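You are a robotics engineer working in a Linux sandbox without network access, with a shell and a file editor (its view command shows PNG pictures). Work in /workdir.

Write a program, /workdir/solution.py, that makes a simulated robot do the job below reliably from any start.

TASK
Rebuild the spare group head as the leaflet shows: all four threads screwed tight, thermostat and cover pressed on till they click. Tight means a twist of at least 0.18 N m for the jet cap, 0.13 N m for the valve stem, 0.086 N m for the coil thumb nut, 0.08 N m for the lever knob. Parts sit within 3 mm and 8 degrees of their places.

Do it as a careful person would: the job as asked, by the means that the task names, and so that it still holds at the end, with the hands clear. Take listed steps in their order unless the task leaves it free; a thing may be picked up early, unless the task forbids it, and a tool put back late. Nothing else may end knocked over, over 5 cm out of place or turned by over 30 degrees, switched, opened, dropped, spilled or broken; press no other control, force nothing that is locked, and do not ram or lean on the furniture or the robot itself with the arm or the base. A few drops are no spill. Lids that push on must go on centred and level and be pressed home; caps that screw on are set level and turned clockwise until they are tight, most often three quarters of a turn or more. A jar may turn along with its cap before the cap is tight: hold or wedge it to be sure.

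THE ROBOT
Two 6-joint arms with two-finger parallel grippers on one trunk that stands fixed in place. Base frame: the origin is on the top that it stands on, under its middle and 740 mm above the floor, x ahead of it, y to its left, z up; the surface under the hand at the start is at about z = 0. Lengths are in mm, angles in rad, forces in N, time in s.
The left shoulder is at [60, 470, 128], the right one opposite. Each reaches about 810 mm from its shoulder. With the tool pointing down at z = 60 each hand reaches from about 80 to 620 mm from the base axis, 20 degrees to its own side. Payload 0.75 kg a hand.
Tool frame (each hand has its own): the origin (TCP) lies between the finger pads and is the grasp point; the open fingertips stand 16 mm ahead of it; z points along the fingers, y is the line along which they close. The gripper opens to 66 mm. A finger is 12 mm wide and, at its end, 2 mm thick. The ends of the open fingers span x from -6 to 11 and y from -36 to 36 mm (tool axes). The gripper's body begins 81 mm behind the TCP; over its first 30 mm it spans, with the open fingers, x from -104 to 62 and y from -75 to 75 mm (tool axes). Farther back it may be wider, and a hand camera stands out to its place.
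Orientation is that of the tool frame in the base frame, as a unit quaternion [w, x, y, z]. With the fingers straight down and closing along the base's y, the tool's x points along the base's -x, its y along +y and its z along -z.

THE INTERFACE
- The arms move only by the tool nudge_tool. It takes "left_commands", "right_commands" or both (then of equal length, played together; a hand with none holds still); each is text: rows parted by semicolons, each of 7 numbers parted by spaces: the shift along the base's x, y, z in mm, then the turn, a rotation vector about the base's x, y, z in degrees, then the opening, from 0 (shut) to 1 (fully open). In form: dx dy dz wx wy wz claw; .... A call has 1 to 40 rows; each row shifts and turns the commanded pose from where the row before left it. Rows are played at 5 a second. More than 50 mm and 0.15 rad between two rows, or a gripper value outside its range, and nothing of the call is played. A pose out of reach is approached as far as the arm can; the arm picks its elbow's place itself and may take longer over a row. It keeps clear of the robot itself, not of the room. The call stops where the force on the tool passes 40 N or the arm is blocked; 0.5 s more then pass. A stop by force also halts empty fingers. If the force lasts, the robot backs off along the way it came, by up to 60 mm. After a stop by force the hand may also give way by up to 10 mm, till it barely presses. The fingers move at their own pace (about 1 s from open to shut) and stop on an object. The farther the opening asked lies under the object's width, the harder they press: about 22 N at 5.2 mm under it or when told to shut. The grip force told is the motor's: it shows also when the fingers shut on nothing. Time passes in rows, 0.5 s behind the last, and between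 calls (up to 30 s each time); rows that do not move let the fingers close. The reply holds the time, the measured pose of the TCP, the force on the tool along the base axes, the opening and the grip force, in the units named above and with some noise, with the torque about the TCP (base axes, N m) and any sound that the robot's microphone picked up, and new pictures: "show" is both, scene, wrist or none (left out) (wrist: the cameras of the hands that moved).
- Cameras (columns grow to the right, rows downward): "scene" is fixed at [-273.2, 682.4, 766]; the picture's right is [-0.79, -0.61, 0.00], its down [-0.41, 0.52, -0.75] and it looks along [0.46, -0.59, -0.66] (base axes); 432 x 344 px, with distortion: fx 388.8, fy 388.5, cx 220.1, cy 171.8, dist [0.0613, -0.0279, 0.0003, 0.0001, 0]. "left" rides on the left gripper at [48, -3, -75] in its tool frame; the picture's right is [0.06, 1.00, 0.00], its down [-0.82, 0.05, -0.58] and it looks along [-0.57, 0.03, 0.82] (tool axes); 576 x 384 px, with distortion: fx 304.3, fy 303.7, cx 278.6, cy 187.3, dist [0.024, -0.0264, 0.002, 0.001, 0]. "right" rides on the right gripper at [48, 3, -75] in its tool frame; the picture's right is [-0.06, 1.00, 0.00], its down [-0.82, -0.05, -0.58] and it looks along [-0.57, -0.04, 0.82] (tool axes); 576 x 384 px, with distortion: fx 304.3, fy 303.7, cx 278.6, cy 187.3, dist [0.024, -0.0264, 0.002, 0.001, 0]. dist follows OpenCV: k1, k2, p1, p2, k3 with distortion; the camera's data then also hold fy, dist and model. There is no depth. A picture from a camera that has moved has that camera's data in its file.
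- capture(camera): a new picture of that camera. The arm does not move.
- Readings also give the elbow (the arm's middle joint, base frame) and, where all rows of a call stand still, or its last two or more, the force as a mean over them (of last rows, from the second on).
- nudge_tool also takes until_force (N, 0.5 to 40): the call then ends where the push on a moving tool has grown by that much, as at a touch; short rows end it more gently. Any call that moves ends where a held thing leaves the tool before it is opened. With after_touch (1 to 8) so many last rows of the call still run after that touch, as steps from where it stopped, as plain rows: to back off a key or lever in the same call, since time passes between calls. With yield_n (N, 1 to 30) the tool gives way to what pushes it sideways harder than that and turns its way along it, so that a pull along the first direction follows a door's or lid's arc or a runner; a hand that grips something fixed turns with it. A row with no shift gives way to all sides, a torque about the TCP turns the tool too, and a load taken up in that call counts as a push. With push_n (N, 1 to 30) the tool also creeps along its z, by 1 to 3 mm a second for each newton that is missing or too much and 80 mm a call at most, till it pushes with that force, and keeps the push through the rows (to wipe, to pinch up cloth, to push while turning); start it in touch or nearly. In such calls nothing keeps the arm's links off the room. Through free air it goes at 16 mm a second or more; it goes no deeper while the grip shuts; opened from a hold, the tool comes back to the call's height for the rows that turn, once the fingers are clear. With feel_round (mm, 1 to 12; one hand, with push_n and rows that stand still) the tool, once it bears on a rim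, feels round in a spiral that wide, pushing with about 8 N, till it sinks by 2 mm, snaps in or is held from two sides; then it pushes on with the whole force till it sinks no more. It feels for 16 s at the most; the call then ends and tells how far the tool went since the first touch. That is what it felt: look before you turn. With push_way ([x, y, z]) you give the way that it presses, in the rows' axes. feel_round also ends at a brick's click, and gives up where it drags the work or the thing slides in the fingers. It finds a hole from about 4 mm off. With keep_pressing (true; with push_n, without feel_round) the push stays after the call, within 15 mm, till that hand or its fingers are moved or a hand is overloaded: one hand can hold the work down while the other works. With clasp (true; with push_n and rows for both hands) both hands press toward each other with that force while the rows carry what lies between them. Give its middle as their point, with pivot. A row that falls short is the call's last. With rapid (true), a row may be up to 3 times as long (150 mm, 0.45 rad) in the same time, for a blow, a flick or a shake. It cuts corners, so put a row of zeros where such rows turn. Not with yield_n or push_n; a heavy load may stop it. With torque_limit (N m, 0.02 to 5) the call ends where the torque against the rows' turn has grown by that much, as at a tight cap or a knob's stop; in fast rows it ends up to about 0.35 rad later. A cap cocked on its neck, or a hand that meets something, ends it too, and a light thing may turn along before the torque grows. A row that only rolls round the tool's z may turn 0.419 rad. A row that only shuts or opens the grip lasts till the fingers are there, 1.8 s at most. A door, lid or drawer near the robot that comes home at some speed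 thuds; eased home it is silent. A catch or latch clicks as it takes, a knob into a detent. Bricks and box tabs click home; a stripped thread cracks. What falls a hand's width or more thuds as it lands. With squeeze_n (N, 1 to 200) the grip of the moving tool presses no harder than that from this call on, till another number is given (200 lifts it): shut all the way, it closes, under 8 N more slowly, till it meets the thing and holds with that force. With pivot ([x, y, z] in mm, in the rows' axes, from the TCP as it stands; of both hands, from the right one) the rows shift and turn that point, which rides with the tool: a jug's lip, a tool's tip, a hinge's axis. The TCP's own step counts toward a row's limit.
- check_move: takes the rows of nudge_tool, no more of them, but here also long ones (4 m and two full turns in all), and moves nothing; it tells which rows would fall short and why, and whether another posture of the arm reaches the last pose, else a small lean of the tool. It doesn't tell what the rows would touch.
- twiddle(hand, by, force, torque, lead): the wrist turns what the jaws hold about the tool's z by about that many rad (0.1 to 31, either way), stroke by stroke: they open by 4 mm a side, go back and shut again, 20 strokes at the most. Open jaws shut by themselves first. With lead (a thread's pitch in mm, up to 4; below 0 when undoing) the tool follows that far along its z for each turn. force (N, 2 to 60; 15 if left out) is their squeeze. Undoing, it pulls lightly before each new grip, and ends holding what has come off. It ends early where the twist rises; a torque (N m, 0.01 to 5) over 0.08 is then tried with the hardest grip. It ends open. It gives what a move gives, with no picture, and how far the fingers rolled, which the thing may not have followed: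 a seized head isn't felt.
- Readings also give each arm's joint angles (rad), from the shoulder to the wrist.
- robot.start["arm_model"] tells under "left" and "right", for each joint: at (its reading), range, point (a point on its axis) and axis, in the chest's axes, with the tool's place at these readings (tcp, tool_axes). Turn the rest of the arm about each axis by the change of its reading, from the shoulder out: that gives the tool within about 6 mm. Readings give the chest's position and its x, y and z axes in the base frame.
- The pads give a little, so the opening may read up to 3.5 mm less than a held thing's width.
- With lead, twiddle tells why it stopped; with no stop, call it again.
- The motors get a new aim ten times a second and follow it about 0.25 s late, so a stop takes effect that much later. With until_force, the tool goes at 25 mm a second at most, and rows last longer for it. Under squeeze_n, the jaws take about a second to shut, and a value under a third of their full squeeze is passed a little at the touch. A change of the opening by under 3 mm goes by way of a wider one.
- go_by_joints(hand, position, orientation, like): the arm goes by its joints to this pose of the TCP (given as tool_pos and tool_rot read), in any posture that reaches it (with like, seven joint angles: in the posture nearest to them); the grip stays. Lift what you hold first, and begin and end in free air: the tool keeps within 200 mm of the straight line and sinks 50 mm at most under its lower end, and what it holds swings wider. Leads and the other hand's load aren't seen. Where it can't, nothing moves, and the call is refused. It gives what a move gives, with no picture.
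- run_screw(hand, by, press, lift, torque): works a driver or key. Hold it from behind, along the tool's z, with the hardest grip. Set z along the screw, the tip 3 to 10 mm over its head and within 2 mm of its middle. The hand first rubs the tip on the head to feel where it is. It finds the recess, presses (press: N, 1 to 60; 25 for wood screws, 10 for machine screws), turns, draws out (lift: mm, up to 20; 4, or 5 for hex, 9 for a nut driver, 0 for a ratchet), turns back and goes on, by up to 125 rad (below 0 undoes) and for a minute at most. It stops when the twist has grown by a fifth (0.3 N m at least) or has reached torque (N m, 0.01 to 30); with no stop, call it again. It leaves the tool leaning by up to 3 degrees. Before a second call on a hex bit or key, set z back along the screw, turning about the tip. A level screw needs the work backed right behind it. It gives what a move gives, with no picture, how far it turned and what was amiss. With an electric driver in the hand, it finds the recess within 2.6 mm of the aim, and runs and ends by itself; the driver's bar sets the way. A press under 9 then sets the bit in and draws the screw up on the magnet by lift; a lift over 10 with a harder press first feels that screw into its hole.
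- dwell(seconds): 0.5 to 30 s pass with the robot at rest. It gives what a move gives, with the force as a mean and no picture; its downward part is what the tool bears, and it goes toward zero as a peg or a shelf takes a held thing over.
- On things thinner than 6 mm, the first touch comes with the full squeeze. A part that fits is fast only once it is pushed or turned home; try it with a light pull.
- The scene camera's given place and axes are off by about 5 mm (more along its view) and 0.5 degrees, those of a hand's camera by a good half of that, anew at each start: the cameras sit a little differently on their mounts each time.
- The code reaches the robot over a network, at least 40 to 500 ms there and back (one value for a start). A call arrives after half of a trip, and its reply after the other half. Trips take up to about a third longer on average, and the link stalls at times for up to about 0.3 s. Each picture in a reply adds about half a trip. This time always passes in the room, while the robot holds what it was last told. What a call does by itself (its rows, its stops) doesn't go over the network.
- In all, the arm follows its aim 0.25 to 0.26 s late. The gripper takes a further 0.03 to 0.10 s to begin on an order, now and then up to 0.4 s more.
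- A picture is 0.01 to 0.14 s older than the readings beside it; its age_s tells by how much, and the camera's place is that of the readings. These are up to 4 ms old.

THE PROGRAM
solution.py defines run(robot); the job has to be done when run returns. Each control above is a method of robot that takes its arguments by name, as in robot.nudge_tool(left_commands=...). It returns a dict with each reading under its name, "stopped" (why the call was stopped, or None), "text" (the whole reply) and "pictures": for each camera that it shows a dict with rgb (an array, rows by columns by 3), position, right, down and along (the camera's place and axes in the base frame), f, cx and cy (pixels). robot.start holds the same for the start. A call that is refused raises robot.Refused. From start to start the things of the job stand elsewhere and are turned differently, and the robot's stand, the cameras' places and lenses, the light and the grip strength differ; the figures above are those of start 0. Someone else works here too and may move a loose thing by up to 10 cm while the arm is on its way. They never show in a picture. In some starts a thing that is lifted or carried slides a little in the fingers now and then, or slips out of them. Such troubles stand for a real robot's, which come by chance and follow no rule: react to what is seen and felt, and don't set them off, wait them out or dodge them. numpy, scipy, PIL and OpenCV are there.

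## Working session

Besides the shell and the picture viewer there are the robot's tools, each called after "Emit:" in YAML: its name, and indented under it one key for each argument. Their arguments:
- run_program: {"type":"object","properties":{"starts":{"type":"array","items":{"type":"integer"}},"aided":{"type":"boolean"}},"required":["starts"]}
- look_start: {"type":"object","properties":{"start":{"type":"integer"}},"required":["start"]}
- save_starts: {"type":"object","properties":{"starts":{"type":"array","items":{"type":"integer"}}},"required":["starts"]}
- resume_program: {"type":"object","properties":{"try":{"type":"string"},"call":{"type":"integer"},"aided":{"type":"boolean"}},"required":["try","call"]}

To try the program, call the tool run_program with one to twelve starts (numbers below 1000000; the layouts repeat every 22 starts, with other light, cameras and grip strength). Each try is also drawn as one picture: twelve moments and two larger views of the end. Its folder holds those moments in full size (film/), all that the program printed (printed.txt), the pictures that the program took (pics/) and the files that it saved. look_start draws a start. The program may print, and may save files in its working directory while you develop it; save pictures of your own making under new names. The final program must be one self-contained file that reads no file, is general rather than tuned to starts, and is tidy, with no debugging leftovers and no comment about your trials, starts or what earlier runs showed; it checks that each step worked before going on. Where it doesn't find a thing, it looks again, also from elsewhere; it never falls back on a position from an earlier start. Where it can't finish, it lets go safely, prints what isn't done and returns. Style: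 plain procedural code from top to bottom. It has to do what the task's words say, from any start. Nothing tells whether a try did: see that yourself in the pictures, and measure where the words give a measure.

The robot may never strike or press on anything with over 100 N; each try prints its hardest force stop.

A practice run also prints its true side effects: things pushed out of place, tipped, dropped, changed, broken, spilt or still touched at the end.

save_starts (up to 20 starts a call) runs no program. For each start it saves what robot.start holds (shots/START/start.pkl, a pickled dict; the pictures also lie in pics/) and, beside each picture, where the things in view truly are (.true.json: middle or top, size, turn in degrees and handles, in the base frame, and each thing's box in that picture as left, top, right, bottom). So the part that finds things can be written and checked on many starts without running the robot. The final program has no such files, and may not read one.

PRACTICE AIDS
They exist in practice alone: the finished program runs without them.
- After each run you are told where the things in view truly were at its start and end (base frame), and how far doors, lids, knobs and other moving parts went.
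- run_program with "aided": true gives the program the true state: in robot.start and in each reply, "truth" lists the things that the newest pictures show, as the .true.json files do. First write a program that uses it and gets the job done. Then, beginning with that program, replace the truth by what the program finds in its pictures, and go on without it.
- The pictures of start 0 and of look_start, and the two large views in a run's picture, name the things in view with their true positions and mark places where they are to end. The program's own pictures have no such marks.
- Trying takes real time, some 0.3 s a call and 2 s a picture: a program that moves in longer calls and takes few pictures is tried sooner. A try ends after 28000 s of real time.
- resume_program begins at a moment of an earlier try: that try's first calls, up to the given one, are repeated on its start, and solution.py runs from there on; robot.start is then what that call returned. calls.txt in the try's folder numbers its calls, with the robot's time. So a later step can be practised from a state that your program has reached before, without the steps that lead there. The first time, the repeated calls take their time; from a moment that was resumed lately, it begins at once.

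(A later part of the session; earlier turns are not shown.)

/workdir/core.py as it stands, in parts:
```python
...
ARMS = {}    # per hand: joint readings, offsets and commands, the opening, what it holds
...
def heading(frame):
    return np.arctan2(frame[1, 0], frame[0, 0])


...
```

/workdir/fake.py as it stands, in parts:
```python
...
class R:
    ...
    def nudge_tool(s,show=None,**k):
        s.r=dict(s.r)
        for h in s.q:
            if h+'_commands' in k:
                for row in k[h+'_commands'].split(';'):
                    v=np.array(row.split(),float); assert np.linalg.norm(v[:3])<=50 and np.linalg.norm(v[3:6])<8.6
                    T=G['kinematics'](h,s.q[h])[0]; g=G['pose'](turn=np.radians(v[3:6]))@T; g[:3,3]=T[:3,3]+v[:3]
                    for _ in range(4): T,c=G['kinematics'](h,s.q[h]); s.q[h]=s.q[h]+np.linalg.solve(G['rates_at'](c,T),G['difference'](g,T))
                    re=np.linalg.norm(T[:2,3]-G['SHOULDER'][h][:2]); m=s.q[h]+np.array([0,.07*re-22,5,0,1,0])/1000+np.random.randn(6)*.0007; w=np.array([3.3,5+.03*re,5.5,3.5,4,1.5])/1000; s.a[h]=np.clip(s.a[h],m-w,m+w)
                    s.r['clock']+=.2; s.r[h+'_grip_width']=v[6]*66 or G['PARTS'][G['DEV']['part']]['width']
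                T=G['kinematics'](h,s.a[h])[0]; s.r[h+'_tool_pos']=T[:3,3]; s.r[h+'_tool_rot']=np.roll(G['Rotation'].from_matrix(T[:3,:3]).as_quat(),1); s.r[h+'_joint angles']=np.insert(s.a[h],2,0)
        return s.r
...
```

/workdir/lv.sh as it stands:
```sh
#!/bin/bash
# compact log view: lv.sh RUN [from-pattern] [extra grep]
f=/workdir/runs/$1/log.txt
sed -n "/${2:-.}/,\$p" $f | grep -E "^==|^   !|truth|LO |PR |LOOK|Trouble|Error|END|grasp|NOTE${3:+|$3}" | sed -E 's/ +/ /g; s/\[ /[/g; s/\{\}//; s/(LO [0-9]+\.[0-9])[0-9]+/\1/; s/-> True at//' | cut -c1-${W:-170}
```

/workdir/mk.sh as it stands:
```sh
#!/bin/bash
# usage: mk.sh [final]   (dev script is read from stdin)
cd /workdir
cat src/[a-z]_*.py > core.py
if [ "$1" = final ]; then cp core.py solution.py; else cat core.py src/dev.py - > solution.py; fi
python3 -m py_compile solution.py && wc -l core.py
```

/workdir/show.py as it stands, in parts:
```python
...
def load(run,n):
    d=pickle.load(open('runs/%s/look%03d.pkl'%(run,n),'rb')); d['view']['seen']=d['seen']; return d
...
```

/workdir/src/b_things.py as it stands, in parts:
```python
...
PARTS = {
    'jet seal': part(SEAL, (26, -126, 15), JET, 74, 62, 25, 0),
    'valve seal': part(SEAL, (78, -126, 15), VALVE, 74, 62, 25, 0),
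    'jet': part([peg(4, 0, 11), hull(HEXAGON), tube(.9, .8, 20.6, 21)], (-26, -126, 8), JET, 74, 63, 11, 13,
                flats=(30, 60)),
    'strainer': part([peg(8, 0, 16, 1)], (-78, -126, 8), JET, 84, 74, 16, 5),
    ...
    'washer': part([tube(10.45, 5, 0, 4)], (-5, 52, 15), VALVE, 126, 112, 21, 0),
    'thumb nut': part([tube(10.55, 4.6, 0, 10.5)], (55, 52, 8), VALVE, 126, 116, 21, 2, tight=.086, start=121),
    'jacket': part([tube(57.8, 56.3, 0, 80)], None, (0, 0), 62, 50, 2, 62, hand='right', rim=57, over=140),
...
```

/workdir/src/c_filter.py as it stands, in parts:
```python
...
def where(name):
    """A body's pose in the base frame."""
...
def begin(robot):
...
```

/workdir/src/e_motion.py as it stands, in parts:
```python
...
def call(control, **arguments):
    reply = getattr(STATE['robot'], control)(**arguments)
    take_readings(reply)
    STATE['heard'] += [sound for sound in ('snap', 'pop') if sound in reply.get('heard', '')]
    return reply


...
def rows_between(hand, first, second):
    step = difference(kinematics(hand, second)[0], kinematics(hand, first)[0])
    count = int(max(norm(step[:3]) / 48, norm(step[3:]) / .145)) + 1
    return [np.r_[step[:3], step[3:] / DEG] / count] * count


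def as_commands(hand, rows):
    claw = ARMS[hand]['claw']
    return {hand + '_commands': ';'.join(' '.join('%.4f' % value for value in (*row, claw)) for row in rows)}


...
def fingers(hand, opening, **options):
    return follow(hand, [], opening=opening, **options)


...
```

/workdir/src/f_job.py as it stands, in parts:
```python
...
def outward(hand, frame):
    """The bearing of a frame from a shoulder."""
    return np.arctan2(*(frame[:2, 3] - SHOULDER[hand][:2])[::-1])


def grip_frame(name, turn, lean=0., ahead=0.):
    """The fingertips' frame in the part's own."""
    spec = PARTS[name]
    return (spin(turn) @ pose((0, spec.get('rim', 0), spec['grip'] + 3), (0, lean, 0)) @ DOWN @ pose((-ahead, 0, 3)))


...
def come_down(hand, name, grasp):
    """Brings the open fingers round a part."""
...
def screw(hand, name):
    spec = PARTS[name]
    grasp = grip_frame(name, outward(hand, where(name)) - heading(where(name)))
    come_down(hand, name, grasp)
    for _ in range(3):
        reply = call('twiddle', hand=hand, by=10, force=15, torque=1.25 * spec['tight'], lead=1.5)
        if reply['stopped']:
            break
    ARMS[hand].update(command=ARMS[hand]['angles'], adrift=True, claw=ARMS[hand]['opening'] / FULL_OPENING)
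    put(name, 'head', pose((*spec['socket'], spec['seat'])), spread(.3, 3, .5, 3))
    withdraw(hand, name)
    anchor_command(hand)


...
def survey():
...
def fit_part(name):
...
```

Emit:
run_program:
  starts: [0,1,2]
  aided: true

```text
start 0: the program ran to its end; ended at 276 s after 58 calls; force stops 0; side effects: none; picture: runs/014_start0/film.png
truly, at the start (base frame, mm): spare group head middle [143.0, 5.0, 50.0], turned -90.0 degrees; red seal middle [12.0, 239.0, 17.0], turned -90.0 degrees; red seal middle [12.0, 187.0, 17.0], turned -90.0 degrees; brass jet middle [12.0, 291.0, 19.0], turned -90.0 degrees; mesh strainer middle [12.0, 343.0, 16.0], turned -90.0 degrees; valve plunger middle [68.0, 291.0, 25.0], turned -90.0 degrees; valve spring middle [68.0, 239.0, 15.0], turned -90.0 degrees; heater cartridge middle [124.0, 343.0, 27.0], turned -90.0 degrees; heater cartridge middle [124.0, 291.0, 27.0], turned -90.0 degrees; temperature probe middle [124.0, 239.0, 28.0], turned -90.0 degrees; chrome jacket middle [220.0, -245.0, 48.0], turned -90.0 degrees; jet cap middle [68.0, 343.0, 23.0], turned -90.0 degrees; valve stem middle [68.0, 187.0, 38.0], turned -90.0 degrees; safety thermostat middle [124.0, 187.0, 18.0], turned -90.0 degrees; coil thumb nut middle [190.0, 210.0, 14.0], turned -90.0 degrees; group cover middle [62.0, -231.0, 25.0], turned -90.0 degrees
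truly, at the end (base frame, mm): spare group head middle [143.0, 5.0, 50.0], turned -90.0 degrees; red seal middle [143.0, -5.0, 64.0], turned -91.0 degrees; red seal middle [12.0, 188.0, 17.0], turned -90.0 degrees; brass jet middle [12.0, 292.0, 19.0], turned -90.0 degrees; mesh strainer middle [12.0, 344.0, 16.0], turned -90.0 degrees; valve plunger middle [68.0, 291.0, 25.0], turned -90.0 degrees; valve spring middle [68.0, 239.0, 15.0], turned -90.0 degrees; heater cartridge middle [124.0, 343.0, 27.0], turned -90.0 degrees; heater cartridge middle [124.0, 291.0, 27.0], turned -90.0 degrees; temperature probe middle [124.0, 239.0, 28.0], turned -90.0 degrees; thick washer middle [190.0, 270.0, 17.0], turned -90.0 degrees; chrome jacket middle [220.0, -245.0, 48.0], turned -90.0 degrees; jet cap middle [143.0, -6.0, 81.0], turned -115.0 degrees; valve stem middle [68.0, 188.0, 38.0], turned -90.0 degrees; safety thermostat middle [124.0, 187.0, 18.0], turned -90.0 degrees; coil thumb nut middle [190.0, 210.0, 14.0], turned -90.0 degrees

start 1: the program ran to its end; ended at 434 s after 127 calls; force stops 0; side effects: none; picture: runs/014_start1/film.png
truly, at the start (base frame, mm): spare group head middle [147.0, 15.0, 50.0], turned -81.0 degrees; red seal middle [12.0, 239.0, 17.0], turned -90.0 degrees; red seal middle [12.0, 187.0, 17.0], turned -90.0 degrees; mesh strainer middle [12.0, 343.0, 16.0], turned -90.0 degrees; valve plunger middle [68.0, 291.0, 25.0], turned -90.0 degrees; heater cartridge middle [124.0, 343.0, 27.0], turned -90.0 degrees; heater cartridge middle [124.0, 291.0, 27.0], turned -90.0 degrees; temperature probe middle [124.0, 239.0, 28.0], turned -90.0 degrees; thick washer middle [190.0, 270.0, 17.0], turned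 -90.0 degrees; chrome jacket middle [215.0, -245.0, 48.0], turned -94.0 degrees; jet cap middle [68.0, 343.0, 23.0], turned -90.0 degrees; valve stem middle [68.0, 187.0, 38.0], turned -90.0 degrees; safety thermostat middle [124.0, 187.0, 18.0], turned -90.0 degrees; coil thumb nut middle [190.0, 210.0, 14.0], turned -90.0 degrees; group cover middle [58.0, -220.0, 25.0], turned -94.0 degrees; lever knob middle [260.0, 210.0, 27.0], turned -90.0 degrees
truly, at the end (base frame, mm): spare group head middle [147.0, 15.0, 50.0], turned -81.0 degrees; red seal middle [12.0, 240.0, 17.0], turned -90.0 degrees; red seal middle [140.0, 58.0, 64.0], turned -81.0 degrees; mesh strainer middle [12.0, 344.0, 16.0], turned -90.0 degrees; valve plunger middle [68.0, 292.0, 25.0], turned -90.0 degrees; valve spring middle [68.0, 240.0, 15.0], turned -90.0 degrees; heater cartridge middle [124.0, 344.0, 27.0], turned -90.0 degrees; heater cartridge middle [124.0, 292.0, 27.0], turned -90.0 degrees; temperature probe middle [124.0, 240.0, 28.0], turned -90.0 degrees; solenoid coil middle [140.0, 59.0, 96.0], turned -81.0 degrees; thick washer middle [140.0, 58.0, 114.0], turned -83.0 degrees; chrome jacket middle [215.0, -245.0, 48.0], turned -94.0 degrees; jet cap middle [68.0, 344.0, 23.0], turned -90.0 degrees; valve stem middle [140.0, 59.0, 96.0], turned -91.0 degrees; safety thermostat middle [124.0, 188.0, 18.0], turned -90.0 degrees; coil thumb nut middle [140.0, 59.0, 123.0], turned 8.0 degrees

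start 2: the program ran to its end; ended at 244 s after 64 calls; force stops 0; side effects: none; picture: runs/014_start2/film.png
truly, at the start (base frame, mm): spare group head middle [175.0, 12.0, 50.0], turned -85.0 degrees; red seal middle [12.0, 239.0, 17.0], turned -90.0 degrees; red seal middle [12.0, 187.0, 17.0], turned -90.0 degrees; brass jet middle [12.0, 291.0, 19.0], turned -90.0 degrees; mesh strainer middle [12.0, 343.0, 16.0], turned -90.0 degrees; valve plunger middle [68.0, 291.0, 25.0], turned -90.0 degrees; valve spring middle [68.0, 239.0, 15.0], turned -90.0 degrees; heater cartridge middle [124.0, 343.0, 27.0], turned -90.0 degrees; heater cartridge middle [124.0, 291.0, 27.0], turned -90.0 degrees; temperature probe middle [124.0, 239.0, 28.0], turned -90.0 degrees; solenoid coil middle [190.0, 333.0, 24.0], turned -90.0 degrees; thick washer middle [190.0, 270.0, 17.0], turned -90.0 degrees; chrome jacket middle [217.0, -240.0, 48.0], turned -91.0 degrees; jet cap middle [68.0, 343.0, 23.0], turned -90.0 degrees; valve stem middle [68.0, 187.0, 38.0], turned -90.0 degrees; safety thermostat middle [124.0, 187.0, 18.0], turned -90.0 degrees
truly, at the end (base frame, mm): spare group head middle [175.0, 12.0, 50.0], turned -85.0 degrees; red seal middle [12.0, 239.0, 17.0], turned -90.0 degrees; red seal middle [12.0, 187.0, 17.0], turned -90.0 degrees; brass jet middle [12.0, 291.0, 19.0], turned -90.0 degrees; mesh strainer middle [12.0, 343.0, 16.0], turned -90.0 degrees; valve plunger middle [68.0, 291.0, 25.0], turned -90.0 degrees; valve spring middle [68.0, 239.0, 15.0], turned -90.0 degrees; heater cartridge middle [124.0, 343.0, 27.0], turned -90.0 degrees; heater cartridge middle [124.0, 291.0, 27.0], turned -90.0 degrees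; temperature probe middle [124.0, 239.0, 28.0], turned -90.0 degrees; solenoid coil middle [190.0, 333.0, 24.0], turned -90.0 degrees; thick washer middle [190.0, 270.0, 17.0], turned -90.0 degrees; chrome jacket middle [217.0, -240.0, 48.0], turned -91.0 degrees; jet cap middle [68.0, 343.0, 23.0], turned -90.0 degrees; valve stem middle [68.0, 187.0, 38.0], turned -90.0 degrees; safety thermostat middle [138.0, 10.0, 72.0], turned -85.0 degrees
```

```bash
cd /workdir && W=300 ./lv.sh 014_start0 "== screw"; echo; W=300 ./lv.sh 014_start1 "== screw"; echo; W=300 ./lv.sh 014_start2 "== insert left thermo"
```

```text
== screw left jet cap call 43 t 102
 LOOK 21 call 44 head 0.67/430 jet_cap 0.73/121
 truth jet cap [29. 0. 85.] tilt 0 yaw -89.0 [70.0, 100.0] est [28.65 -0. 86.5 ] 
 ! 51 twiddle {'hand': 'left', 'by': 10, 'force': 15, 'torque': 0.22499999999999998, 'lead': 1.5} None | fingers rolled: 10.001 / strokes: 5 [143.5, -8.1, 104.2] 61.3 160.3
 ! 52 twiddle {'hand': 'left', 'by': 10, 'force': 15, 'torque': 0.22499999999999998, 'lead': 1.5} None | fingers rolled: 10.001 / strokes: 6 [146.0, 0.3, 94.3] 41.0 213.7
 ! 53 twiddle {'hand': 'left', 'by': 10, 'force': 15, 'torque': 0.22499999999999998, 'lead': 1.5} the twist at the wrist rose to the torque asked for | fingers rolled: 1.065 / strokes: 5 [145.2, -7.0, 90.5] 65.8 272.5
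 LOOK 22 call 55 head 0.67/630 jet_cap 0.81/121
 truth jet cap [30. 0. 81.] tilt 0 yaw -115.0 [66.0, 96.0] est [29.28 0.33 81.98] 
END calls 56 clock 276.3 cpu 16.446801323

== screw left valve stem call 45 t 105
 LOOK 21 call 46 head 0.69/735 valve_stem 0.70/150
 truth valve stem [-25.55 -0.03 100. ] tilt 0 yaw -81.0 [70.0, 130.0] est [-25.85 -0.02 99.54] 
 ! 49 twiddle {'hand': 'left', 'by': 10, 'force': 15, 'torque': 0.1625, 'lead': 1.5} None | fingers rolled: 10.001 / strokes: 5 [136.1, 59.2, 92.8] 41.0 154.1
 ! 50 twiddle {'hand': 'left', 'by': 10, 'force': 15, 'torque': 0.1625, 'lead': 1.5} the twist at the wrist rose to the torque asked for | fingers rolled: 8.709 / strokes: 6 [136.6, 59.4, 93.0] 40.7 202.2
 LOOK 22 call 52 head 0.70/728 valve_stem 0.67/145
 truth valve stem [-25.55 -0.03 96. ] tilt 0 yaw -91.0 [66.0, 126.0] est [-25.95 -0.01 96.33] 
== pick left coil call 53 t 207
 grasp turn 0 lean 0 checks 1
 LOOK 23 call 54 mat 0.73/184 coil 0.78/161
== insert left coil call 58 t 217
 LOOK 24 call 59 head 0.69/425 coil 0.72/202 [1.14 0.04 36.06] [0.29 -0.1 ]
 truth solenoid coil [-25.03 -3.15 158. ] tilt 0 yaw -81.0 [142.0, 174.0] est [-26.1 -2.59 157.74] 
 LOOK 25 call 60 head 0.68/463 coil 0.72/202 [1.12 0.06 36.13] [0.23 -0.14]
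 truth solenoid coil [-24.05 -3.31 135. ] tilt 1 yaw -81.0 [119.0, 151.0] est [-24.92 -3.36 134.02] 
 63 l LO 11.5 t228  [-0.54 0.1 104.72] tilt [1.42 0.36] 0+0-+- w29.2 F[-0.1, -0.8, -0.5]
 65 l PR 0 t231  [-0.35 -0.02 79.65] tilt [0.03 0.28] 0+0000 w29.2 F[-0.1, 1.5, 4.5]
 LOOK 26 call 66 head 0.57/501 coil 0.68/198 [1.1 0.07 36.23] [0.16 -0.15]
 truth solenoid coil [-25.55 -0.03 96. ] tilt 1 yaw -81.0 [80.0, 112.0] est [-25.78 0.05 95.47] 
== release left coil call 66 t 232
 LOOK 27 call 69 head 0.64/753 coil 0.83/167
 truth solenoid coil [-25.55 -0.03 96. ] tilt 0 yaw -81.0 [80.0, 112.0] est [-25.95 -0.09 95.33] 
== pick left washer call 69 t 235
 grasp turn 30 lean 0 checks 1
 LOOK 28 call 70 mat 0.85/107 washer 0.74/103
== insert left washer call 74 t 246
 LOOK 29 call 75 head 0.70/449 valve_stem 0.28/33 washer 0.59/116 [2.42 0.03 15.59] [0.32 0.02]
 truth thick washer [-25.71 -1.02 153. ] tilt 1 yaw -81.0 [151.0, 155.0] est [-26.65 -0.88 153.18] 
 LOOK 30 call 76 head 0.68/449 washer 0.65/120 [2.54 0.02 15.36] [0.45 0.02]
 truth thick washer [-24.41 0.8 137. ] tilt 1 yaw -81.0 [135.0, 139.0] est [-25.76 0.82 137.1 ] 
 84 l LO 7.5 t260  [1.02 -0.65 124.73] tilt [0.89 -0.02] 0+000- w20.8 F[-0.2, 5.1, 2.0]
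 85 l PR 4 t262  [0.94 -0.64 124.17] tilt [0.92 -0.19] 0++0-- w20.8 F[0.3, 3.7, 6.4]
 LOOK 31 call 86 head 0.69/465 valve_stem 0.32/17 washer 0.66/121 [2.6 0.02 15.27] [-0.4 -0.06]
 truth thick washer [-23.58 -0.34 126. ] tilt 6 yaw -82.0 [123.0, 129.0] est [-24.79 -0.43 126.11] 
 LOOK 32 call 88 head 0.70/448 washer 0.70/119 [2.65 0.03 15.19] [-0.93 -0.13]
 truth thick washer [-23.58 -0.34 135. ] tilt 5 yaw -82.0 [132.0, 138.0] est [-25.02 -0.83 135.68] 
 91 l LO 11.9 t270  [0.19 0.31 123.83] tilt [1.55 0.4 ] 0+000- w20.7 F[-1.1, 1.4, 4.7]
 93 l PR 0 t272  [0.23 -0.14 112.51] tilt [0.95 0.47] 0+0000 w20.7 F[-0.4, 1.9, 4.0]
 LOOK 33 call 94 head 0.69/452 valve_stem 0.36/45 washer 0.52/105 [2.65 0.02 15.12] [-0.81 -0.13]
 truth thick washer [-24.57 -0.19 114. ] tilt 2 yaw -83.0 [112.0, 117.0] est [-25.52 -0.05 114.64] 
== release left washer call 94 t 273
 LOOK 34 call 97 head 0.67/676 washer 0.60/97
 truth thick washer [-24.57 -0.19 114. ] tilt 0 yaw -83.0 [112.0, 116.0] est [-25.57 -0.39 115.15] 
== pick left thumb nut call 97 t 277
 grasp turn 0 lean 0 checks 1
 LOOK 35 call 98 mat 0.73/62 thumb_nut 0.59/105
== insert left thumb nut call 102 t 288
 LOOK 36 call 103 head 0.70/491 thumb_nut 0.52/93 [0.57 0.02 18.23] [-0.61 -0.05]
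 truth coil thumb nut [-25.87 -2.01 157. ] tilt 1 yaw -81.0 [151.0, 163.0] est [-26.11 -1.98 156.53] 
 LOOK 37 call 104 head 0.66/492 thumb_nut 0.50/93 [0.56 0.03 18.26] [-0.7 -0.11]
 truth coil thumb nut [-25.4 0.96 141. ] tilt 1 yaw -80.0 [135.0, 146.0] est [-25.59 1.47 140.51] 
 107 l LO 10.0 t299  [0.09 0.09 123.19] tilt [0.86 0.23] 0+0--+ w19.5 F[-1.1, 0.8, 9.7]
 109 l PR 0 t301  [0.16 0.12 123.09] tilt [0.4 0.22] 0+0000 w19.5 F[-0.2, -4.1, 6.6]
 LOOK 38 call 110 head 0.63/507 valve_stem 0.45/13 washer 0.33/38 thumb_nut 0.41/93 [0.54 0.05 18.33] [-0.66 -0.13]
 truth coil thumb nut [-25.55 -0.03 129. ] tilt 0 yaw -81.0 [123.0, 134.0] est [-25.39 -0.11 128.45] 
== release left thumb nut call 110 t 301
 LOOK 39 call 113 head 0.68/790 washer 0.33/38 thumb_nut 0.52/110
 truth coil thumb nut [-25.55 -0.03 129. ] tilt 0 yaw -81.0 [123.0, 134.0] est [-25.94 -0.26 129.43] 
== screw left thumb nut call 113 t 306
 LOOK 40 call 114 head 0.69/725 thumb_nut 0.58/103
 truth coil thumb nut [-25.55 -0.03 129. ] tilt 0 yaw -81.0 [123.0, 134.0] est [-26. -0.26 129.38] 
 ! 117 twiddle {'hand': 'left', 'by': 10, 'force': 15, 'torque': 0.10749999999999998, 'lead': 1.5} None | fingers rolled: 10.001 / strokes: 5 [135.6, 59.5, 142.4] 31.7 351.1
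 ! 118 twiddle {'hand': 'left', 'by': 10, 'force': 15, 'torque': 0.10749999999999998, 'lead': 1.5} None | fingers rolled: 10.001 / strokes: 5 [136.2, 58.6, 138.9] 31.7 390.3
 ! 119 twiddle {'hand': 'left', 'by': 10, 'force': 15, 'torque': 0.10749999999999998, 'lead': 1.5} None | fingers rolled: 10.001 / strokes: 5 [136.4, 58.4, 138.5] 31.7 429.5
 LOOK 41 call 121 head 0.69/476 washer 0.29/20 thumb_nut 0.64/99
 truth coil thumb nut [-25.55 -0.03 123. ] tilt 0 yaw 8.0 [117.0, 128.0] est [-25.76 0.11 123.95] 
END calls 122 clock 433.5 cpu 33.090462496

== insert left thermostat call 16 t 53
 LOOK 12 call 17 head 0.60/522 thermostat 0.54/62 [1.6 -0.01 24.82] [0.47 -0.12]
 truth safety thermostat [17.59 -39.03 100. ] tilt 0 yaw -85.0 [90.0, 110.0] est [17.52 -38.92 100.26] 
 LOOK 13 call 18 head 0.57/503 thermostat 0.57/62 [1.6 -0. 24.82] [0.47 -0.12]
 truth safety thermostat [16.51 -39.93 85. ] tilt 0 yaw -85.0 [75.0, 95.0] est [16.77 -38.9 85.38] 
 25 l LO 10.6 t67  [-1.09 -0.9 67.79] tilt [0.7 -0. ] 0+00-0 w14.6 F[0.8, 3.7, 9.1]
 26 l PR 4 t68  [-0.69 -0.25 67.27] tilt [0.59 -0.3 ] 0++00- w14.6 F[-0.5, -2.4, 12.8]
 LOOK 14 call 27 head 0.59/490 thermostat 0.48/62 [1.68 -0.02 24.75] [0.24 -0.11]
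 truth safety thermostat [15.6 -38.85 77. ] tilt 3 yaw -85.0 [67.0, 88.0] est [15.34 -38.39 77.44] 
 LOOK 15 call 29 head 0.58/497 thermostat 0.56/62 [1.77 -0.01 24.69] [0.02 -0.14]
 truth safety thermostat [17.59 -39.03 83. ] tilt 3 yaw -85.0 [73.0, 94.0] est [17.11 -38.32 83.15] 
 31 l LO 11.0 t74  [0.62 0.85 65.42] tilt [0.81 0.57] 0+0-++ w14.6 F[0.5, 0.5, 4.4]
 32 l PR 4 t76  [0.73 1.36 63.84] tilt [0.72 0.43] 0++-00 w14.6 F[0.0, -6.8, 2.5]
 ! 33 nudge_tool  None | heard: snap
 34 l PR 0 t78  [1.53 1.14 61.91] tilt [0.47 0.33] 0+0000 w14.6 F[0.6, -2.0, 3.7]
 LOOK 16 call 35 head 0.56/469 thermostat 0.36/62 [1.74 -0. 24.67] [0.13 -0.13]
 truth safety thermostat [17.77 -37.03 72. ] tilt 2 yaw -85.0 [62.0, 83.0] est [17.72 -36.55 72.15] 
== release left thermostat call 35 t 78
 LOOK 17 call 38 head 0.58/713 thermostat 0.51/85
 truth safety thermostat [17.77 -37.03 72. ] tilt 0 yaw -85.0 [62.0, 82.0] est [16.48 -37.58 74.5 ] 
== pick left lever knob call 38 t 83
 grasp turn 15 lean 22 checks 1
 LOOK 18 call 39 mat 0.87/53 lever_knob 0.72/107
== insert left lever knob call 43 t 94
 LOOK 19 call 44 head 0.74/96 lever_knob 0.65/128 [8.38 0.09 35.55] [-20.6 -0.09]
 LOOK 20 call 45 head 0.83/110 lever_knob 0.64/129 [8.38 0.05 35.6 ] [-20.55 -0.02]
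 46 l LO 10.8 t102  [-0.42 0.38 95.89] tilt [0.94 -0.27] 0+0+00 w23.8 F[1.0, 4.7, 3.1]
 48 l PR 0 t104  [-0.28 0.14 95.92] tilt [0.85 -0. ] 0+000- w23.8 F[-0.8, 0.0, -1.7]
 LOOK 21 call 49 head 0.76/109 lever_knob 0.60/129 [8.25 -0.03 35.61] [-20.2 0.13]
== release left lever knob call 49 t 105
 LOOK 22 call 52 head 0.81/59 lever_knob 0.82/108
== screw right lever knob call 53 t 113
 LOOK 23 call 54 head 0.75/458 lever_knob 0.61/95
 ! 57 twiddle {'hand': 'right', 'by': 10, 'force': 15, 'torque': 0.1, 'lead': 1.5} None | fingers rolled: 10.001 / strokes: 5 [180.8, -69.7, 137.7] 37.8 159.8
 ! 58 twiddle {'hand': 'right', 'by': 10, 'force': 15, 'torque': 0.1, 'lead': 1.5} None | fingers rolled: 10.001 / strokes: 5 [179.8, -69.2, 136.8] 37.8 199.8
 ! 59 twiddle {'hand': 'right', 'by': 10, 'force': 15, 'torque': 0.1, 'lead': 1.5} None | fingers rolled: 10.001 / strokes: 5 [179.8, -69.5, 136.9] 37.6 240.2
 LOOK 24 call 61 head 0.70/283 lever_knob 0.74/93
END calls 62 clock 244.2 cpu 17.262811682
```

```bash
cd /workdir
python3 - <<'E'
p='src/f_job.py'; s=open(p).read()
s=s.replace('''    for _ in range(3):
        reply = call('twiddle', hand=hand, by=10, force=15, torque=1.25 * spec['tight'], lead=1.5)''','''    for _ in range(4):
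        reply = call('twiddle', hand=hand, by=15.6, force=25, torque=1.25 * spec['tight'], lead=1.25)''')
open(p,'w').write(s)
p='src/b_things.py'; s=open(p).read()
s=s.replace("tight=.086, start=121","tight=.086, start=123")
open(p,'w').write(s)
E
./mk.sh <<'E'
def curve(hand, name):
    arm = ARMS[hand]; s = -1 if hand == 'left' else 1; out = []
    come_down(hand, name, grip_frame(name, outward(hand, where(name)) - heading(where(name))))
    fingers(hand, 0, squeeze_n=200)
    def roll(d):
        aim = arm['command'].copy(); aim[5] += s * d
        r = call('nudge_tool', **as_commands(hand, rows_between(hand, arm['command'], aim) + [np.zeros(6)] * 2)); arm['command'] = aim
        t = [x for x in r['truth'] if name.split()[-1] in x['name']]
        out.append((d, s * aim[5], s * arm['angles'][5], r[hand + '_torque'][2], t[0]['yaw'] if t else 0, r.get('heard'), r[hand + '_tool_pos'], r[hand + '_gripper_force']))
        pickle.dump(out, open('curve.pkl', 'wb'))
    for d in [0] + [.005] * 6 + [-.01] * 10 + [-1.2, .6] + [.03] * 25 + [.02] * 25 + [.05] * 14 + [-.02] * 4: roll(d)
def script(robot):
    k = int(os.getcwd().split('start')[-1]) if 'start' in os.getcwd() else -1
    begin(robot); survey()
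    names = list(PARTS)
    todo = {0: names[:1] + names[4:5], 4: names[1:2] + names[7:8], 1: names[1:2] + names[7:8] + names[12:15], 2: names[16:17]}.get(k, names)
    for name in todo: fit_part(name)
    curve(PARTS[name].get('driver', 'left'), name)
E
```

```text
1082 core.py
```

Emit:
run_program:
  starts: [0,1,2,4]
  aided: true

```text
start 0: the program ran to its end; ended at 345 s after 145 calls; force stops 0; side effects: spare jet cap is still touched; picture: runs/015_start0/film.png
truly, at the start (base frame, mm): spare group head middle [143.0, 5.0, 50.0], turned -90.0 degrees; red seal middle [12.0, 239.0, 17.0], turned -90.0 degrees; red seal middle [12.0, 187.0, 17.0], turned -90.0 degrees; brass jet middle [12.0, 291.0, 19.0], turned -90.0 degrees; mesh strainer middle [12.0, 343.0, 16.0], turned -90.0 degrees; valve plunger middle [68.0, 291.0, 25.0], turned -90.0 degrees; valve spring middle [68.0, 239.0, 15.0], turned -90.0 degrees; heater cartridge middle [124.0, 343.0, 27.0], turned -90.0 degrees; heater cartridge middle [124.0, 291.0, 27.0], turned -90.0 degrees; temperature probe middle [124.0, 239.0, 28.0], turned -90.0 degrees; chrome jacket middle [220.0, -245.0, 48.0], turned -90.0 degrees; jet cap middle [68.0, 343.0, 23.0], turned -90.0 degrees; valve stem middle [68.0, 187.0, 38.0], turned -90.0 degrees; safety thermostat middle [124.0, 187.0, 18.0], turned -90.0 degrees; coil thumb nut middle [190.0, 210.0, 14.0], turned -90.0 degrees; group cover middle [62.0, -231.0, 25.0], turned -90.0 degrees
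truly, at the end (base frame, mm): spare group head middle [143.0, 5.0, 50.0], turned -90.0 degrees; red seal middle [143.0, -5.0, 64.0], turned -96.0 degrees; red seal middle [12.0, 188.0, 17.0], turned -90.0 degrees; brass jet middle [12.0, 292.0, 19.0], turned -90.0 degrees; mesh strainer middle [12.0, 344.0, 16.0], turned -90.0 degrees; valve plunger middle [68.0, 292.0, 25.0], turned -90.0 degrees; valve spring middle [68.0, 240.0, 15.0], turned -90.0 degrees; heater cartridge middle [124.0, 344.0, 27.0], turned -90.0 degrees; heater cartridge middle [124.0, 292.0, 27.0], turned -90.0 degrees; temperature probe middle [124.0, 240.0, 28.0], turned -90.0 degrees; thick washer middle [190.0, 270.0, 17.0], turned -90.0 degrees; chrome jacket middle [220.0, -245.0, 48.0], turned -90.0 degrees; jet cap middle [143.0, -6.0, 81.0], turned -122.0 degrees; valve stem middle [68.0, 188.0, 38.0], turned -90.0 degrees; safety thermostat middle [124.0, 188.0, 18.0], turned -90.0 degrees; coil thumb nut middle [190.0, 210.0, 14.0], turned -90.0 degrees

start 1: the program ran to its end; ended at 599 s after 216 calls; force stops 0; side effects: spare nut is still touched; picture: runs/015_start1/film.png
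truly, at the start (base frame, mm): spare group head middle [147.0, 15.0, 50.0], turned -81.0 degrees; red seal middle [12.0, 239.0, 17.0], turned -90.0 degrees; red seal middle [12.0, 187.0, 17.0], turned -90.0 degrees; mesh strainer middle [12.0, 343.0, 16.0], turned -90.0 degrees; valve plunger middle [68.0, 291.0, 25.0], turned -90.0 degrees; heater cartridge middle [124.0, 343.0, 27.0], turned -90.0 degrees; heater cartridge middle [124.0, 291.0, 27.0], turned -90.0 degrees; temperature probe middle [124.0, 239.0, 28.0], turned -90.0 degrees; thick washer middle [190.0, 270.0, 17.0], turned -90.0 degrees; chrome jacket middle [215.0, -245.0, 48.0], turned -94.0 degrees; jet cap middle [68.0, 343.0, 23.0], turned -90.0 degrees; valve stem middle [68.0, 187.0, 38.0], turned -90.0 degrees; safety thermostat middle [124.0, 187.0, 18.0], turned -90.0 degrees; coil thumb nut middle [190.0, 210.0, 14.0], turned -90.0 degrees; group cover middle [58.0, -220.0, 25.0], turned -94.0 degrees; lever knob middle [260.0, 210.0, 27.0], turned -90.0 degrees
truly, at the end (base frame, mm): spare group head middle [147.0, 15.0, 50.0], turned -81.0 degrees; red seal middle [12.0, 240.0, 17.0], turned -90.0 degrees; red seal middle [140.0, 58.0, 64.0], turned -84.0 degrees; mesh strainer middle [12.0, 344.0, 16.0], turned -90.0 degrees; valve plunger middle [68.0, 292.0, 25.0], turned -90.0 degrees; valve spring middle [68.0, 240.0, 15.0], turned -90.0 degrees; heater cartridge middle [124.0, 344.0, 27.0], turned -90.0 degrees; heater cartridge middle [124.0, 292.0, 27.0], turned -90.0 degrees; temperature probe middle [124.0, 240.0, 28.0], turned -90.0 degrees; solenoid coil middle [140.0, 59.0, 96.0], turned -147.0 degrees; thick washer middle [140.0, 59.0, 114.0], turned 147.0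 degrees; chrome jacket middle [215.0, -245.0, 48.0], turned -94.0 degrees; jet cap middle [68.0, 344.0, 23.0], turned -90.0 degrees; valve stem middle [140.0, 59.0, 96.0], turned -101.0 degrees; safety thermostat middle [124.0, 188.0, 18.0], turned -90.0 degrees; coil thumb nut middle [140.0, 59.0, 121.0], turned -111.0 degrees

start 2: the program ran to its end; ended at 369 s after 133 calls; force stops 0; side effects: spare knob is still touched; picture: runs/015_start2/film.png
truly, at the start (base frame, mm): spare group head middle [175.0, 12.0, 50.0], turned -85.0 degrees; red seal middle [12.0, 239.0, 17.0], turned -90.0 degrees; red seal middle [12.0, 187.0, 17.0], turned -90.0 degrees; brass jet middle [12.0, 291.0, 19.0], turned -90.0 degrees; mesh strainer middle [12.0, 343.0, 16.0], turned -90.0 degrees; valve plunger middle [68.0, 291.0, 25.0], turned -90.0 degrees; valve spring middle [68.0, 239.0, 15.0], turned -90.0 degrees; heater cartridge middle [124.0, 343.0, 27.0], turned -90.0 degrees; heater cartridge middle [124.0, 291.0, 27.0], turned -90.0 degrees; temperature probe middle [124.0, 239.0, 28.0], turned -90.0 degrees; solenoid coil middle [190.0, 333.0, 24.0], turned -90.0 degrees; thick washer middle [190.0, 270.0, 17.0], turned -90.0 degrees; chrome jacket middle [217.0, -240.0, 48.0], turned -91.0 degrees; jet cap middle [68.0, 343.0, 23.0], turned -90.0 degrees; valve stem middle [68.0, 187.0, 38.0], turned -90.0 degrees; safety thermostat middle [124.0, 187.0, 18.0], turned -90.0 degrees
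truly, at the end (base frame, mm): spare group head middle [175.0, 12.0, 50.0], turned -85.0 degrees; red seal middle [12.0, 239.0, 17.0], turned -90.0 degrees; red seal middle [12.0, 187.0, 17.0], turned -90.0 degrees; brass jet middle [12.0, 291.0, 19.0], turned -90.0 degrees; mesh strainer middle [12.0, 343.0, 16.0], turned -90.0 degrees; valve plunger middle [68.0, 291.0, 25.0], turned -90.0 degrees; valve spring middle [68.0, 239.0, 15.0], turned -90.0 degrees; heater cartridge middle [124.0, 343.0, 27.0], turned -90.0 degrees; heater cartridge middle [124.0, 291.0, 27.0], turned -90.0 degrees; temperature probe middle [124.0, 239.0, 28.0], turned -90.0 degrees; solenoid coil middle [190.0, 333.0, 24.0], turned -90.0 degrees; thick washer middle [190.0, 270.0, 17.0], turned -90.0 degrees; chrome jacket middle [217.0, -240.0, 48.0], turned -91.0 degrees; jet cap middle [68.0, 343.0, 23.0], turned -90.0 degrees; valve stem middle [68.0, 187.0, 38.0], turned -90.0 degrees; safety thermostat middle [124.0, 187.0, 18.0], turned -90.0 degrees

start 4: the program ran to its end; ended at 282 s after 143 calls; force stops 0; side effects: spare base is still touched; picture: runs/015_start4/film.png
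truly, at the start (base frame, mm): spare group head middle [160.0, -15.0, 50.0], turned -88.0 degrees; red seal middle [12.0, 239.0, 17.0], turned -90.0 degrees; red seal middle [12.0, 187.0, 17.0], turned -90.0 degrees; mesh strainer middle [12.0, 343.0, 16.0], turned -90.0 degrees; valve plunger middle [68.0, 291.0, 25.0], turned -90.0 degrees; heater cartridge middle [124.0, 343.0, 27.0], turned -90.0 degrees; heater cartridge middle [124.0, 291.0, 27.0], turned -90.0 degrees; temperature probe middle [124.0, 239.0, 28.0], turned -90.0 degrees; solenoid coil middle [190.0, 333.0, 24.0], turned -90.0 degrees; thick washer middle [190.0, 270.0, 17.0], turned -90.0 degrees; chrome jacket middle [224.0, -247.0, 48.0], turned -91.0 degrees; jet cap middle [68.0, 343.0, 23.0], turned -90.0 degrees; valve stem middle [68.0, 187.0, 38.0], turned -90.0 degrees; safety thermostat middle [124.0, 187.0, 18.0], turned -90.0 degrees; coil thumb nut middle [190.0, 210.0, 14.0], turned -90.0 degrees; group cover middle [67.0, -230.0, 25.0], turned -91.0 degrees
truly, at the end (base frame, mm): spare group head middle [160.0, -15.0, 50.0], turned -88.0 degrees; red seal middle [13.0, 241.0, 17.0], turned -90.0 degrees; red seal middle [158.0, 29.0, 64.0], turned -88.0 degrees; brass jet middle [13.0, 293.0, 19.0], turned -90.0 degrees; mesh strainer middle [13.0, 345.0, 16.0], turned -90.0 degrees; valve plunger middle [69.0, 292.0, 25.0], turned -90.0 degrees; heater cartridge middle [125.0, 344.0, 27.0], turned -90.0 degrees; heater cartridge middle [125.0, 292.0, 27.0], turned -90.0 degrees; temperature probe middle [125.0, 240.0, 28.0], turned -90.0 degrees; solenoid coil middle [191.0, 334.0, 24.0], turned -90.0 degrees; thick washer middle [191.0, 271.0, 17.0], turned -90.0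 degrees; chrome jacket middle [224.0, -247.0, 48.0], turned -91.0 degrees; jet cap middle [69.0, 344.0, 23.0], turned -90.0 degrees; valve stem middle [135.0, -10.0, 76.0], turned 110.0 degrees; safety thermostat middle [124.0, 188.0, 18.0], turned -90.0 degrees; coil thumb nut middle [190.0, 211.0, 14.0], turned -90.0 degrees
```

```bash
cd /workdir && for s in 0 1 2; do grep "   !" runs/015_start$s/log.txt | sed 's/{.*}//' | cut -c1-170; done; W=200 ./lv.sh 015_start4 "== pick left valve stem" "fingers|TR" | head -24; python3 - <<'E'
import pickle,numpy as np
for s in (0,1,2):
    o=pickle.load(open('/workdir/runs/015_start%d/curve.pkl'%s,'rb')); q0=o[0][2]; print('start',s,'grip',o[3][7])
    print(' '.join('%d/%d/%d/%d%s'%(1000*(q-q0),1000*(c-q),100*t,y,h or '') for d,c,q,t,y,h,p,g in o))
E
```

```text
   ! 48 twiddle  None | fingers rolled: 15.184 / strokes: 6 [143.1, -5.2, 96.0] 65.9 190.4
   ! 49 twiddle  the twist at the wrist rose to the torque asked for | fingers rolled: 3.944 / strokes: 4 [144.5, -7.2, 96.3] 40.7 224.7
   ! 53 twiddle  None | fingers rolled: 15.603 / strokes: 7 [136.8, 58.0, 91.3] 40.8 185.4
   ! 54 twiddle  the twist at the wrist rose to the torque asked for | fingers rolled: 3.246 / strokes: 4 [136.8, 59.0, 91.1] 40.8 210.8
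   ! 113 twiddle  None | fingers rolled: 15.603 / strokes: 7 [135.6, 57.1, 146.0] 31.4 367.2
   ! 114 twiddle  None | fingers rolled: 15.603 / strokes: 7 [136.3, 56.8, 137.2] 31.4 427.0
   ! 115 twiddle  the twist at the wrist rose to the torque asked for | fingers rolled: 7.313 / strokes: 5 [135.7, 57.4, 127.2] 51.4 479.0
   ! 33 twiddle  None | fingers rolled: 15.603 / strokes: 7 [179.6, -70.2, 127.2] 38.5 152.1
   ! 34 twiddle  None | fingers rolled: 15.603 / strokes: 7 [178.7, -70.3, 120.3] 37.4 213.8
   ! 35 twiddle  the twist at the wrist rose to the torque asked for | fingers rolled: 6.126 / strokes: 5 [179.2, -69.5, 116.5] 35.8 248.8
== pick left valve stem call 27 t 81
 grasp turn -15 lean 0 checks 1
 28 l TR t87 z89.6 err 0.66 -2.48 1.69 rot 0.1 -0.1 -0.2 lead +++--0 w56.1 F[0.6, 0.1, 1.5]
 LOOK 16 call 28 mat 0.59/131 valve_stem 0.74/151
 31 fingers 0.0 -> 26.2 F32.8
== insert left valve stem call 32 t 95
 33 l TR t98 z122.0 err 0.99 0.14 2.58 rot -0.2 -0.0 -0.2 lead -+--0+ w26.2 F[-1.5, 4.0, -2.4]
 LOOK 17 call 33 head 0.59/455 valve_stem 0.60/263 [-0.84 0.02 17.37] [0.62 0.22]
 truth valve stem [-26.01 0.57 155. ] tilt 0 yaw -88.0 [125.0, 185.0] est [-26.17 1.29 154.36] 
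 LOOK 18 call 34 head 0.66/469 valve_stem 0.68/266 [-0.83 0.03 17.31] [0.7 0.2]
 truth valve stem [-23.04 -0.53 142. ] tilt 1 yaw -88.0 [112.0, 172.0] est [-24.18 -0.56 141.65] 
 37 l LO 9.0 t105  [0.87 1.59 97.89] tilt [0.53 -0.16] 0+-00+ w26.2 F[-0.2, 2.7, -0.4]
 39 l PR 0 t108  [0.34 -0.21 69.38] tilt [-0.03 -0.15] 0+0000 w26.2 F[1.4, -0.1, 4.7]
 LOOK 19 call 40 head 0.52/404 valve_seal 0.40/39 valve_stem 0.47/266 [-0.82 0.04 17.31] [0.82 0.24]
 truth valve stem [-25.04 -0.46 100. ] tilt 0 yaw -88.0 [70.0, 130.0] est [-25.22 -0.08 99.02] 
== release left valve stem call 40 t 109
 41 fingers 33.5 -> 33.4 F0.1
 43 fingers 60.0 -> 60.3 F0.1
 LOOK 20 call 43 head 0.64/745 valve_seal 0.37/14 valve_stem 0.67/160
 truth valve stem [-25.04 -0.46 100. ] tilt 0 yaw -88.0 [70.0, 130.0] est [-25.6 0.12 99.57] 
== screw left valve stem call 43 t 115
 44 l TR t119 z151.3 err 0.64 -0.80 1.15 rot -0.5 0.1 -0.1 lead ---00+ w56.3 F[0.8, -1.6, 0.5]
 LOOK 21 call 44 head 0.67/670 valve_stem 0.66/151
 truth valve stem [-25.04 -0.46 100. ] tilt 0 yaw -88.0 [70.0, 130.0] est [-25.55 0.07 99.56] 
start 0 grip 21.6
0/0/-2/-117 1/3/-1/-117 1/7/7/-117 1/12/10/-117 12/6/13/-117 12/11/11/-117 22/6/12/-117 23/-3/-1/-117 22/-13/-6/-117 19/-20/-16/-117 12/-22/-22/-117 0/-20/-28/-116 -5/-25/-19/-116 -22/-18/-23/-116 -28/-21/-21/-116 -35/-25/-28/-115 -45/-24/-18/-115 -1257/-13/-4/-70 -680/10/10/-103 -651/10/10/-104 -618/8/18/-106 -592/12/20/-107 -564/13/21/-108 -535/15/26/-109 -508/17/21/-110 -478/18/26/-111 -454/24/33/-112 -422/22/30/-113 -391/21/36/-114 -361/21/36/-115 -329/19/26/-115 -296/16/27/-116 -269/19/28/-116 -244/23/33/-116 -212/22/32/-117 -180/20/25/-117 -146/16/31/-117 -111/11/13/-118 -78/7/21/-118 -56/16/22/-118 -23/12/24/-118 13/6/10/-118 41/7/9/-118 71/7/6/-118 92/6/11/-118 109/9/9/-118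 133/5/13/-118 150/9/14/-118 170/9/16/-118 186/12/20/-118 201/18/25/-119 226/13/27/-119 235/23/32/-119 263/15/26/-119 278/20/26/-119 305/13/25/-120 322/16/27/-120 342/17/28/-120 361/18/27/-120 380/19/30/-120 402/16/33/-121 422/16/27/-121 446/12/30/-121 470/9/17/-121 493/5/12/-121 509/9/16/-121 530/8/15/-121 551/7/20/-121 568/10/19/-122 609/20/24/-122 668/10/13/-122 717/11/17/-122 762/16/17/-122 818/10/27/-122 861/17/28/-122 916/13/25/-122 974/5/4/-122 1020/8/17/-122 1070/9/15/-122 1115/13/16/-122 1170/8/20/-122 1213/16/21/-122 1274/4/5/-122 1274/-15/-6/-122 1270/-30/-23/-122 1252/-33/-32/-122 1231/-32/-38/-122
start 1 grip 33.4
0/0/-2/-81 0/4/-2/-81 1/7/3/-81 1/12/1/-81 11/8/7/-82 12/12/4/-82 16/13/5/-82 17/1/-1/-82 14/-4/-2/-82 1/-2/-3/-81 -3/-7/-8/-81 -19/-1/-3/-80 -22/-7/-5/-80 -31/-9/-8/-79 -48/-1/-3/-78 -57/-2/-5/-78 -68/-2/-5/-77 -1255/-14/-5/-8 -676/5/4/-42 -645/4/0/-43 -614/3/5/-45 -584/3/2/-47 -555/4/3/-49 -524/4/3/-50 -498/8/4/-52 -466/5/1/-54 -432/1/1/-56 -408/7/1/-57 -373/2/3/-59 -343/2/1/-61 -317/6/6/-62 -284/3/2/-64 -254/4/5/-66 -223/2/7/-67 -198/8/4/-69 -166/6/6/-71 -136/5/4/-72 -107/7/6/-74 -75/4/5/-76 -44/4/5/-78 -18/8/9/-79 10/8/3/-81 41/8/4/-82 68/11/9/-84 89/10/5/-85 108/10/3/-86 129/10/6/-87 151/8/11/-89 171/8/10/-90 191/7/10/-91 212/6/9/-92 230/8/9/-93 251/7/10/-94 272/6/9/-96 289/9/7/-97 308/10/10/-98 324/14/9/-99 341/17/11/-99 375/4/10/-101 384/15/13/-102 404/15/13/-103 423/16/14/-104 443/15/12/-105 465/13/11/-106 484/15/14/-107 503/16/16/-108 524/14/10/-109 537/21/21/-110 553/26/23/-110 603/25/27/-110 645/33/37/-111 698/31/36/-111 748/30/36/-111 805/23/30/-112 855/23/27/-112 909/20/27/-112 965/13/15/-113 1001/27/40/-113 1071/7/12/-113 1118/10/17/-113 1165/13/15/-113 1211/17/20/-113 1258/20/20/-113 1258/0/3/-113 1246/-7/-10/-113 1228/-9/-6/-112 1213/-14/-16/-111
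start 2 grip 23.2
0/0/6/0 0/5/2/0 0/9/10/0 0/14/12/0 5/14/18/0 5/19/16/0 14/16/14/0 15/5/14/0 12/-2/-5/0 12/-12/-7/0 3/-13/-12/0 -12/-6/-10/0 -15/-13/-8/0 -33/-5/-9/0 -42/-7/-4/0 -52/-6/-11/0 -55/-14/-11/0 -1257/-11/-6/0 -678/9/0/0 -646/7/1/0 -613/3/3/0 -580/0/2/0 -554/5/6/0 -525/6/7/0 -491/2/5/0 -474/14/5/0 -440/11/9/0 -416/16/12/0 -378/8/10/0 -351/12/13/0 -318/8/6/0 -296/16/13/0 -263/13/16/0 -229/9/13/0 -208/18/10/0 -179/19/15/0 -144/14/16/0 -112/12/16/0 -92/23/28/0 -64/24/33/0 -29/20/25/0 -8/28/30/0 23/27/27/0 56/23/24/0 80/19/26/0 101/19/23/0 117/22/23/0 145/14/20/0 171/8/15/0 182/18/16/0 202/17/18/0 226/14/15/0 248/11/16/0 264/16/12/0 294/6/12/0 309/10/15/0 330/9/8/0 350/9/13/0 368/11/13/0 385/14/18/0 414/5/12/0 425/15/28/0 438/21/32/0 458/22/28/0 484/16/28/0 499/21/25/0 525/14/32/0 539/20/26/0 567/12/26/0 614/15/24/0 667/13/22/0 718/12/18/0 770/10/16/0 821/9/9/0 876/3/8/0 920/9/15/0 960/19/28/0 1012/18/25/0 1059/20/33/0 1114/16/28/0 1164/16/25/0 1216/14/22/0 1271/9/19/0 1273/-12/4/0 1255/-14/-14/0 1246/-26/-15/0 1222/-22/-15/0
```

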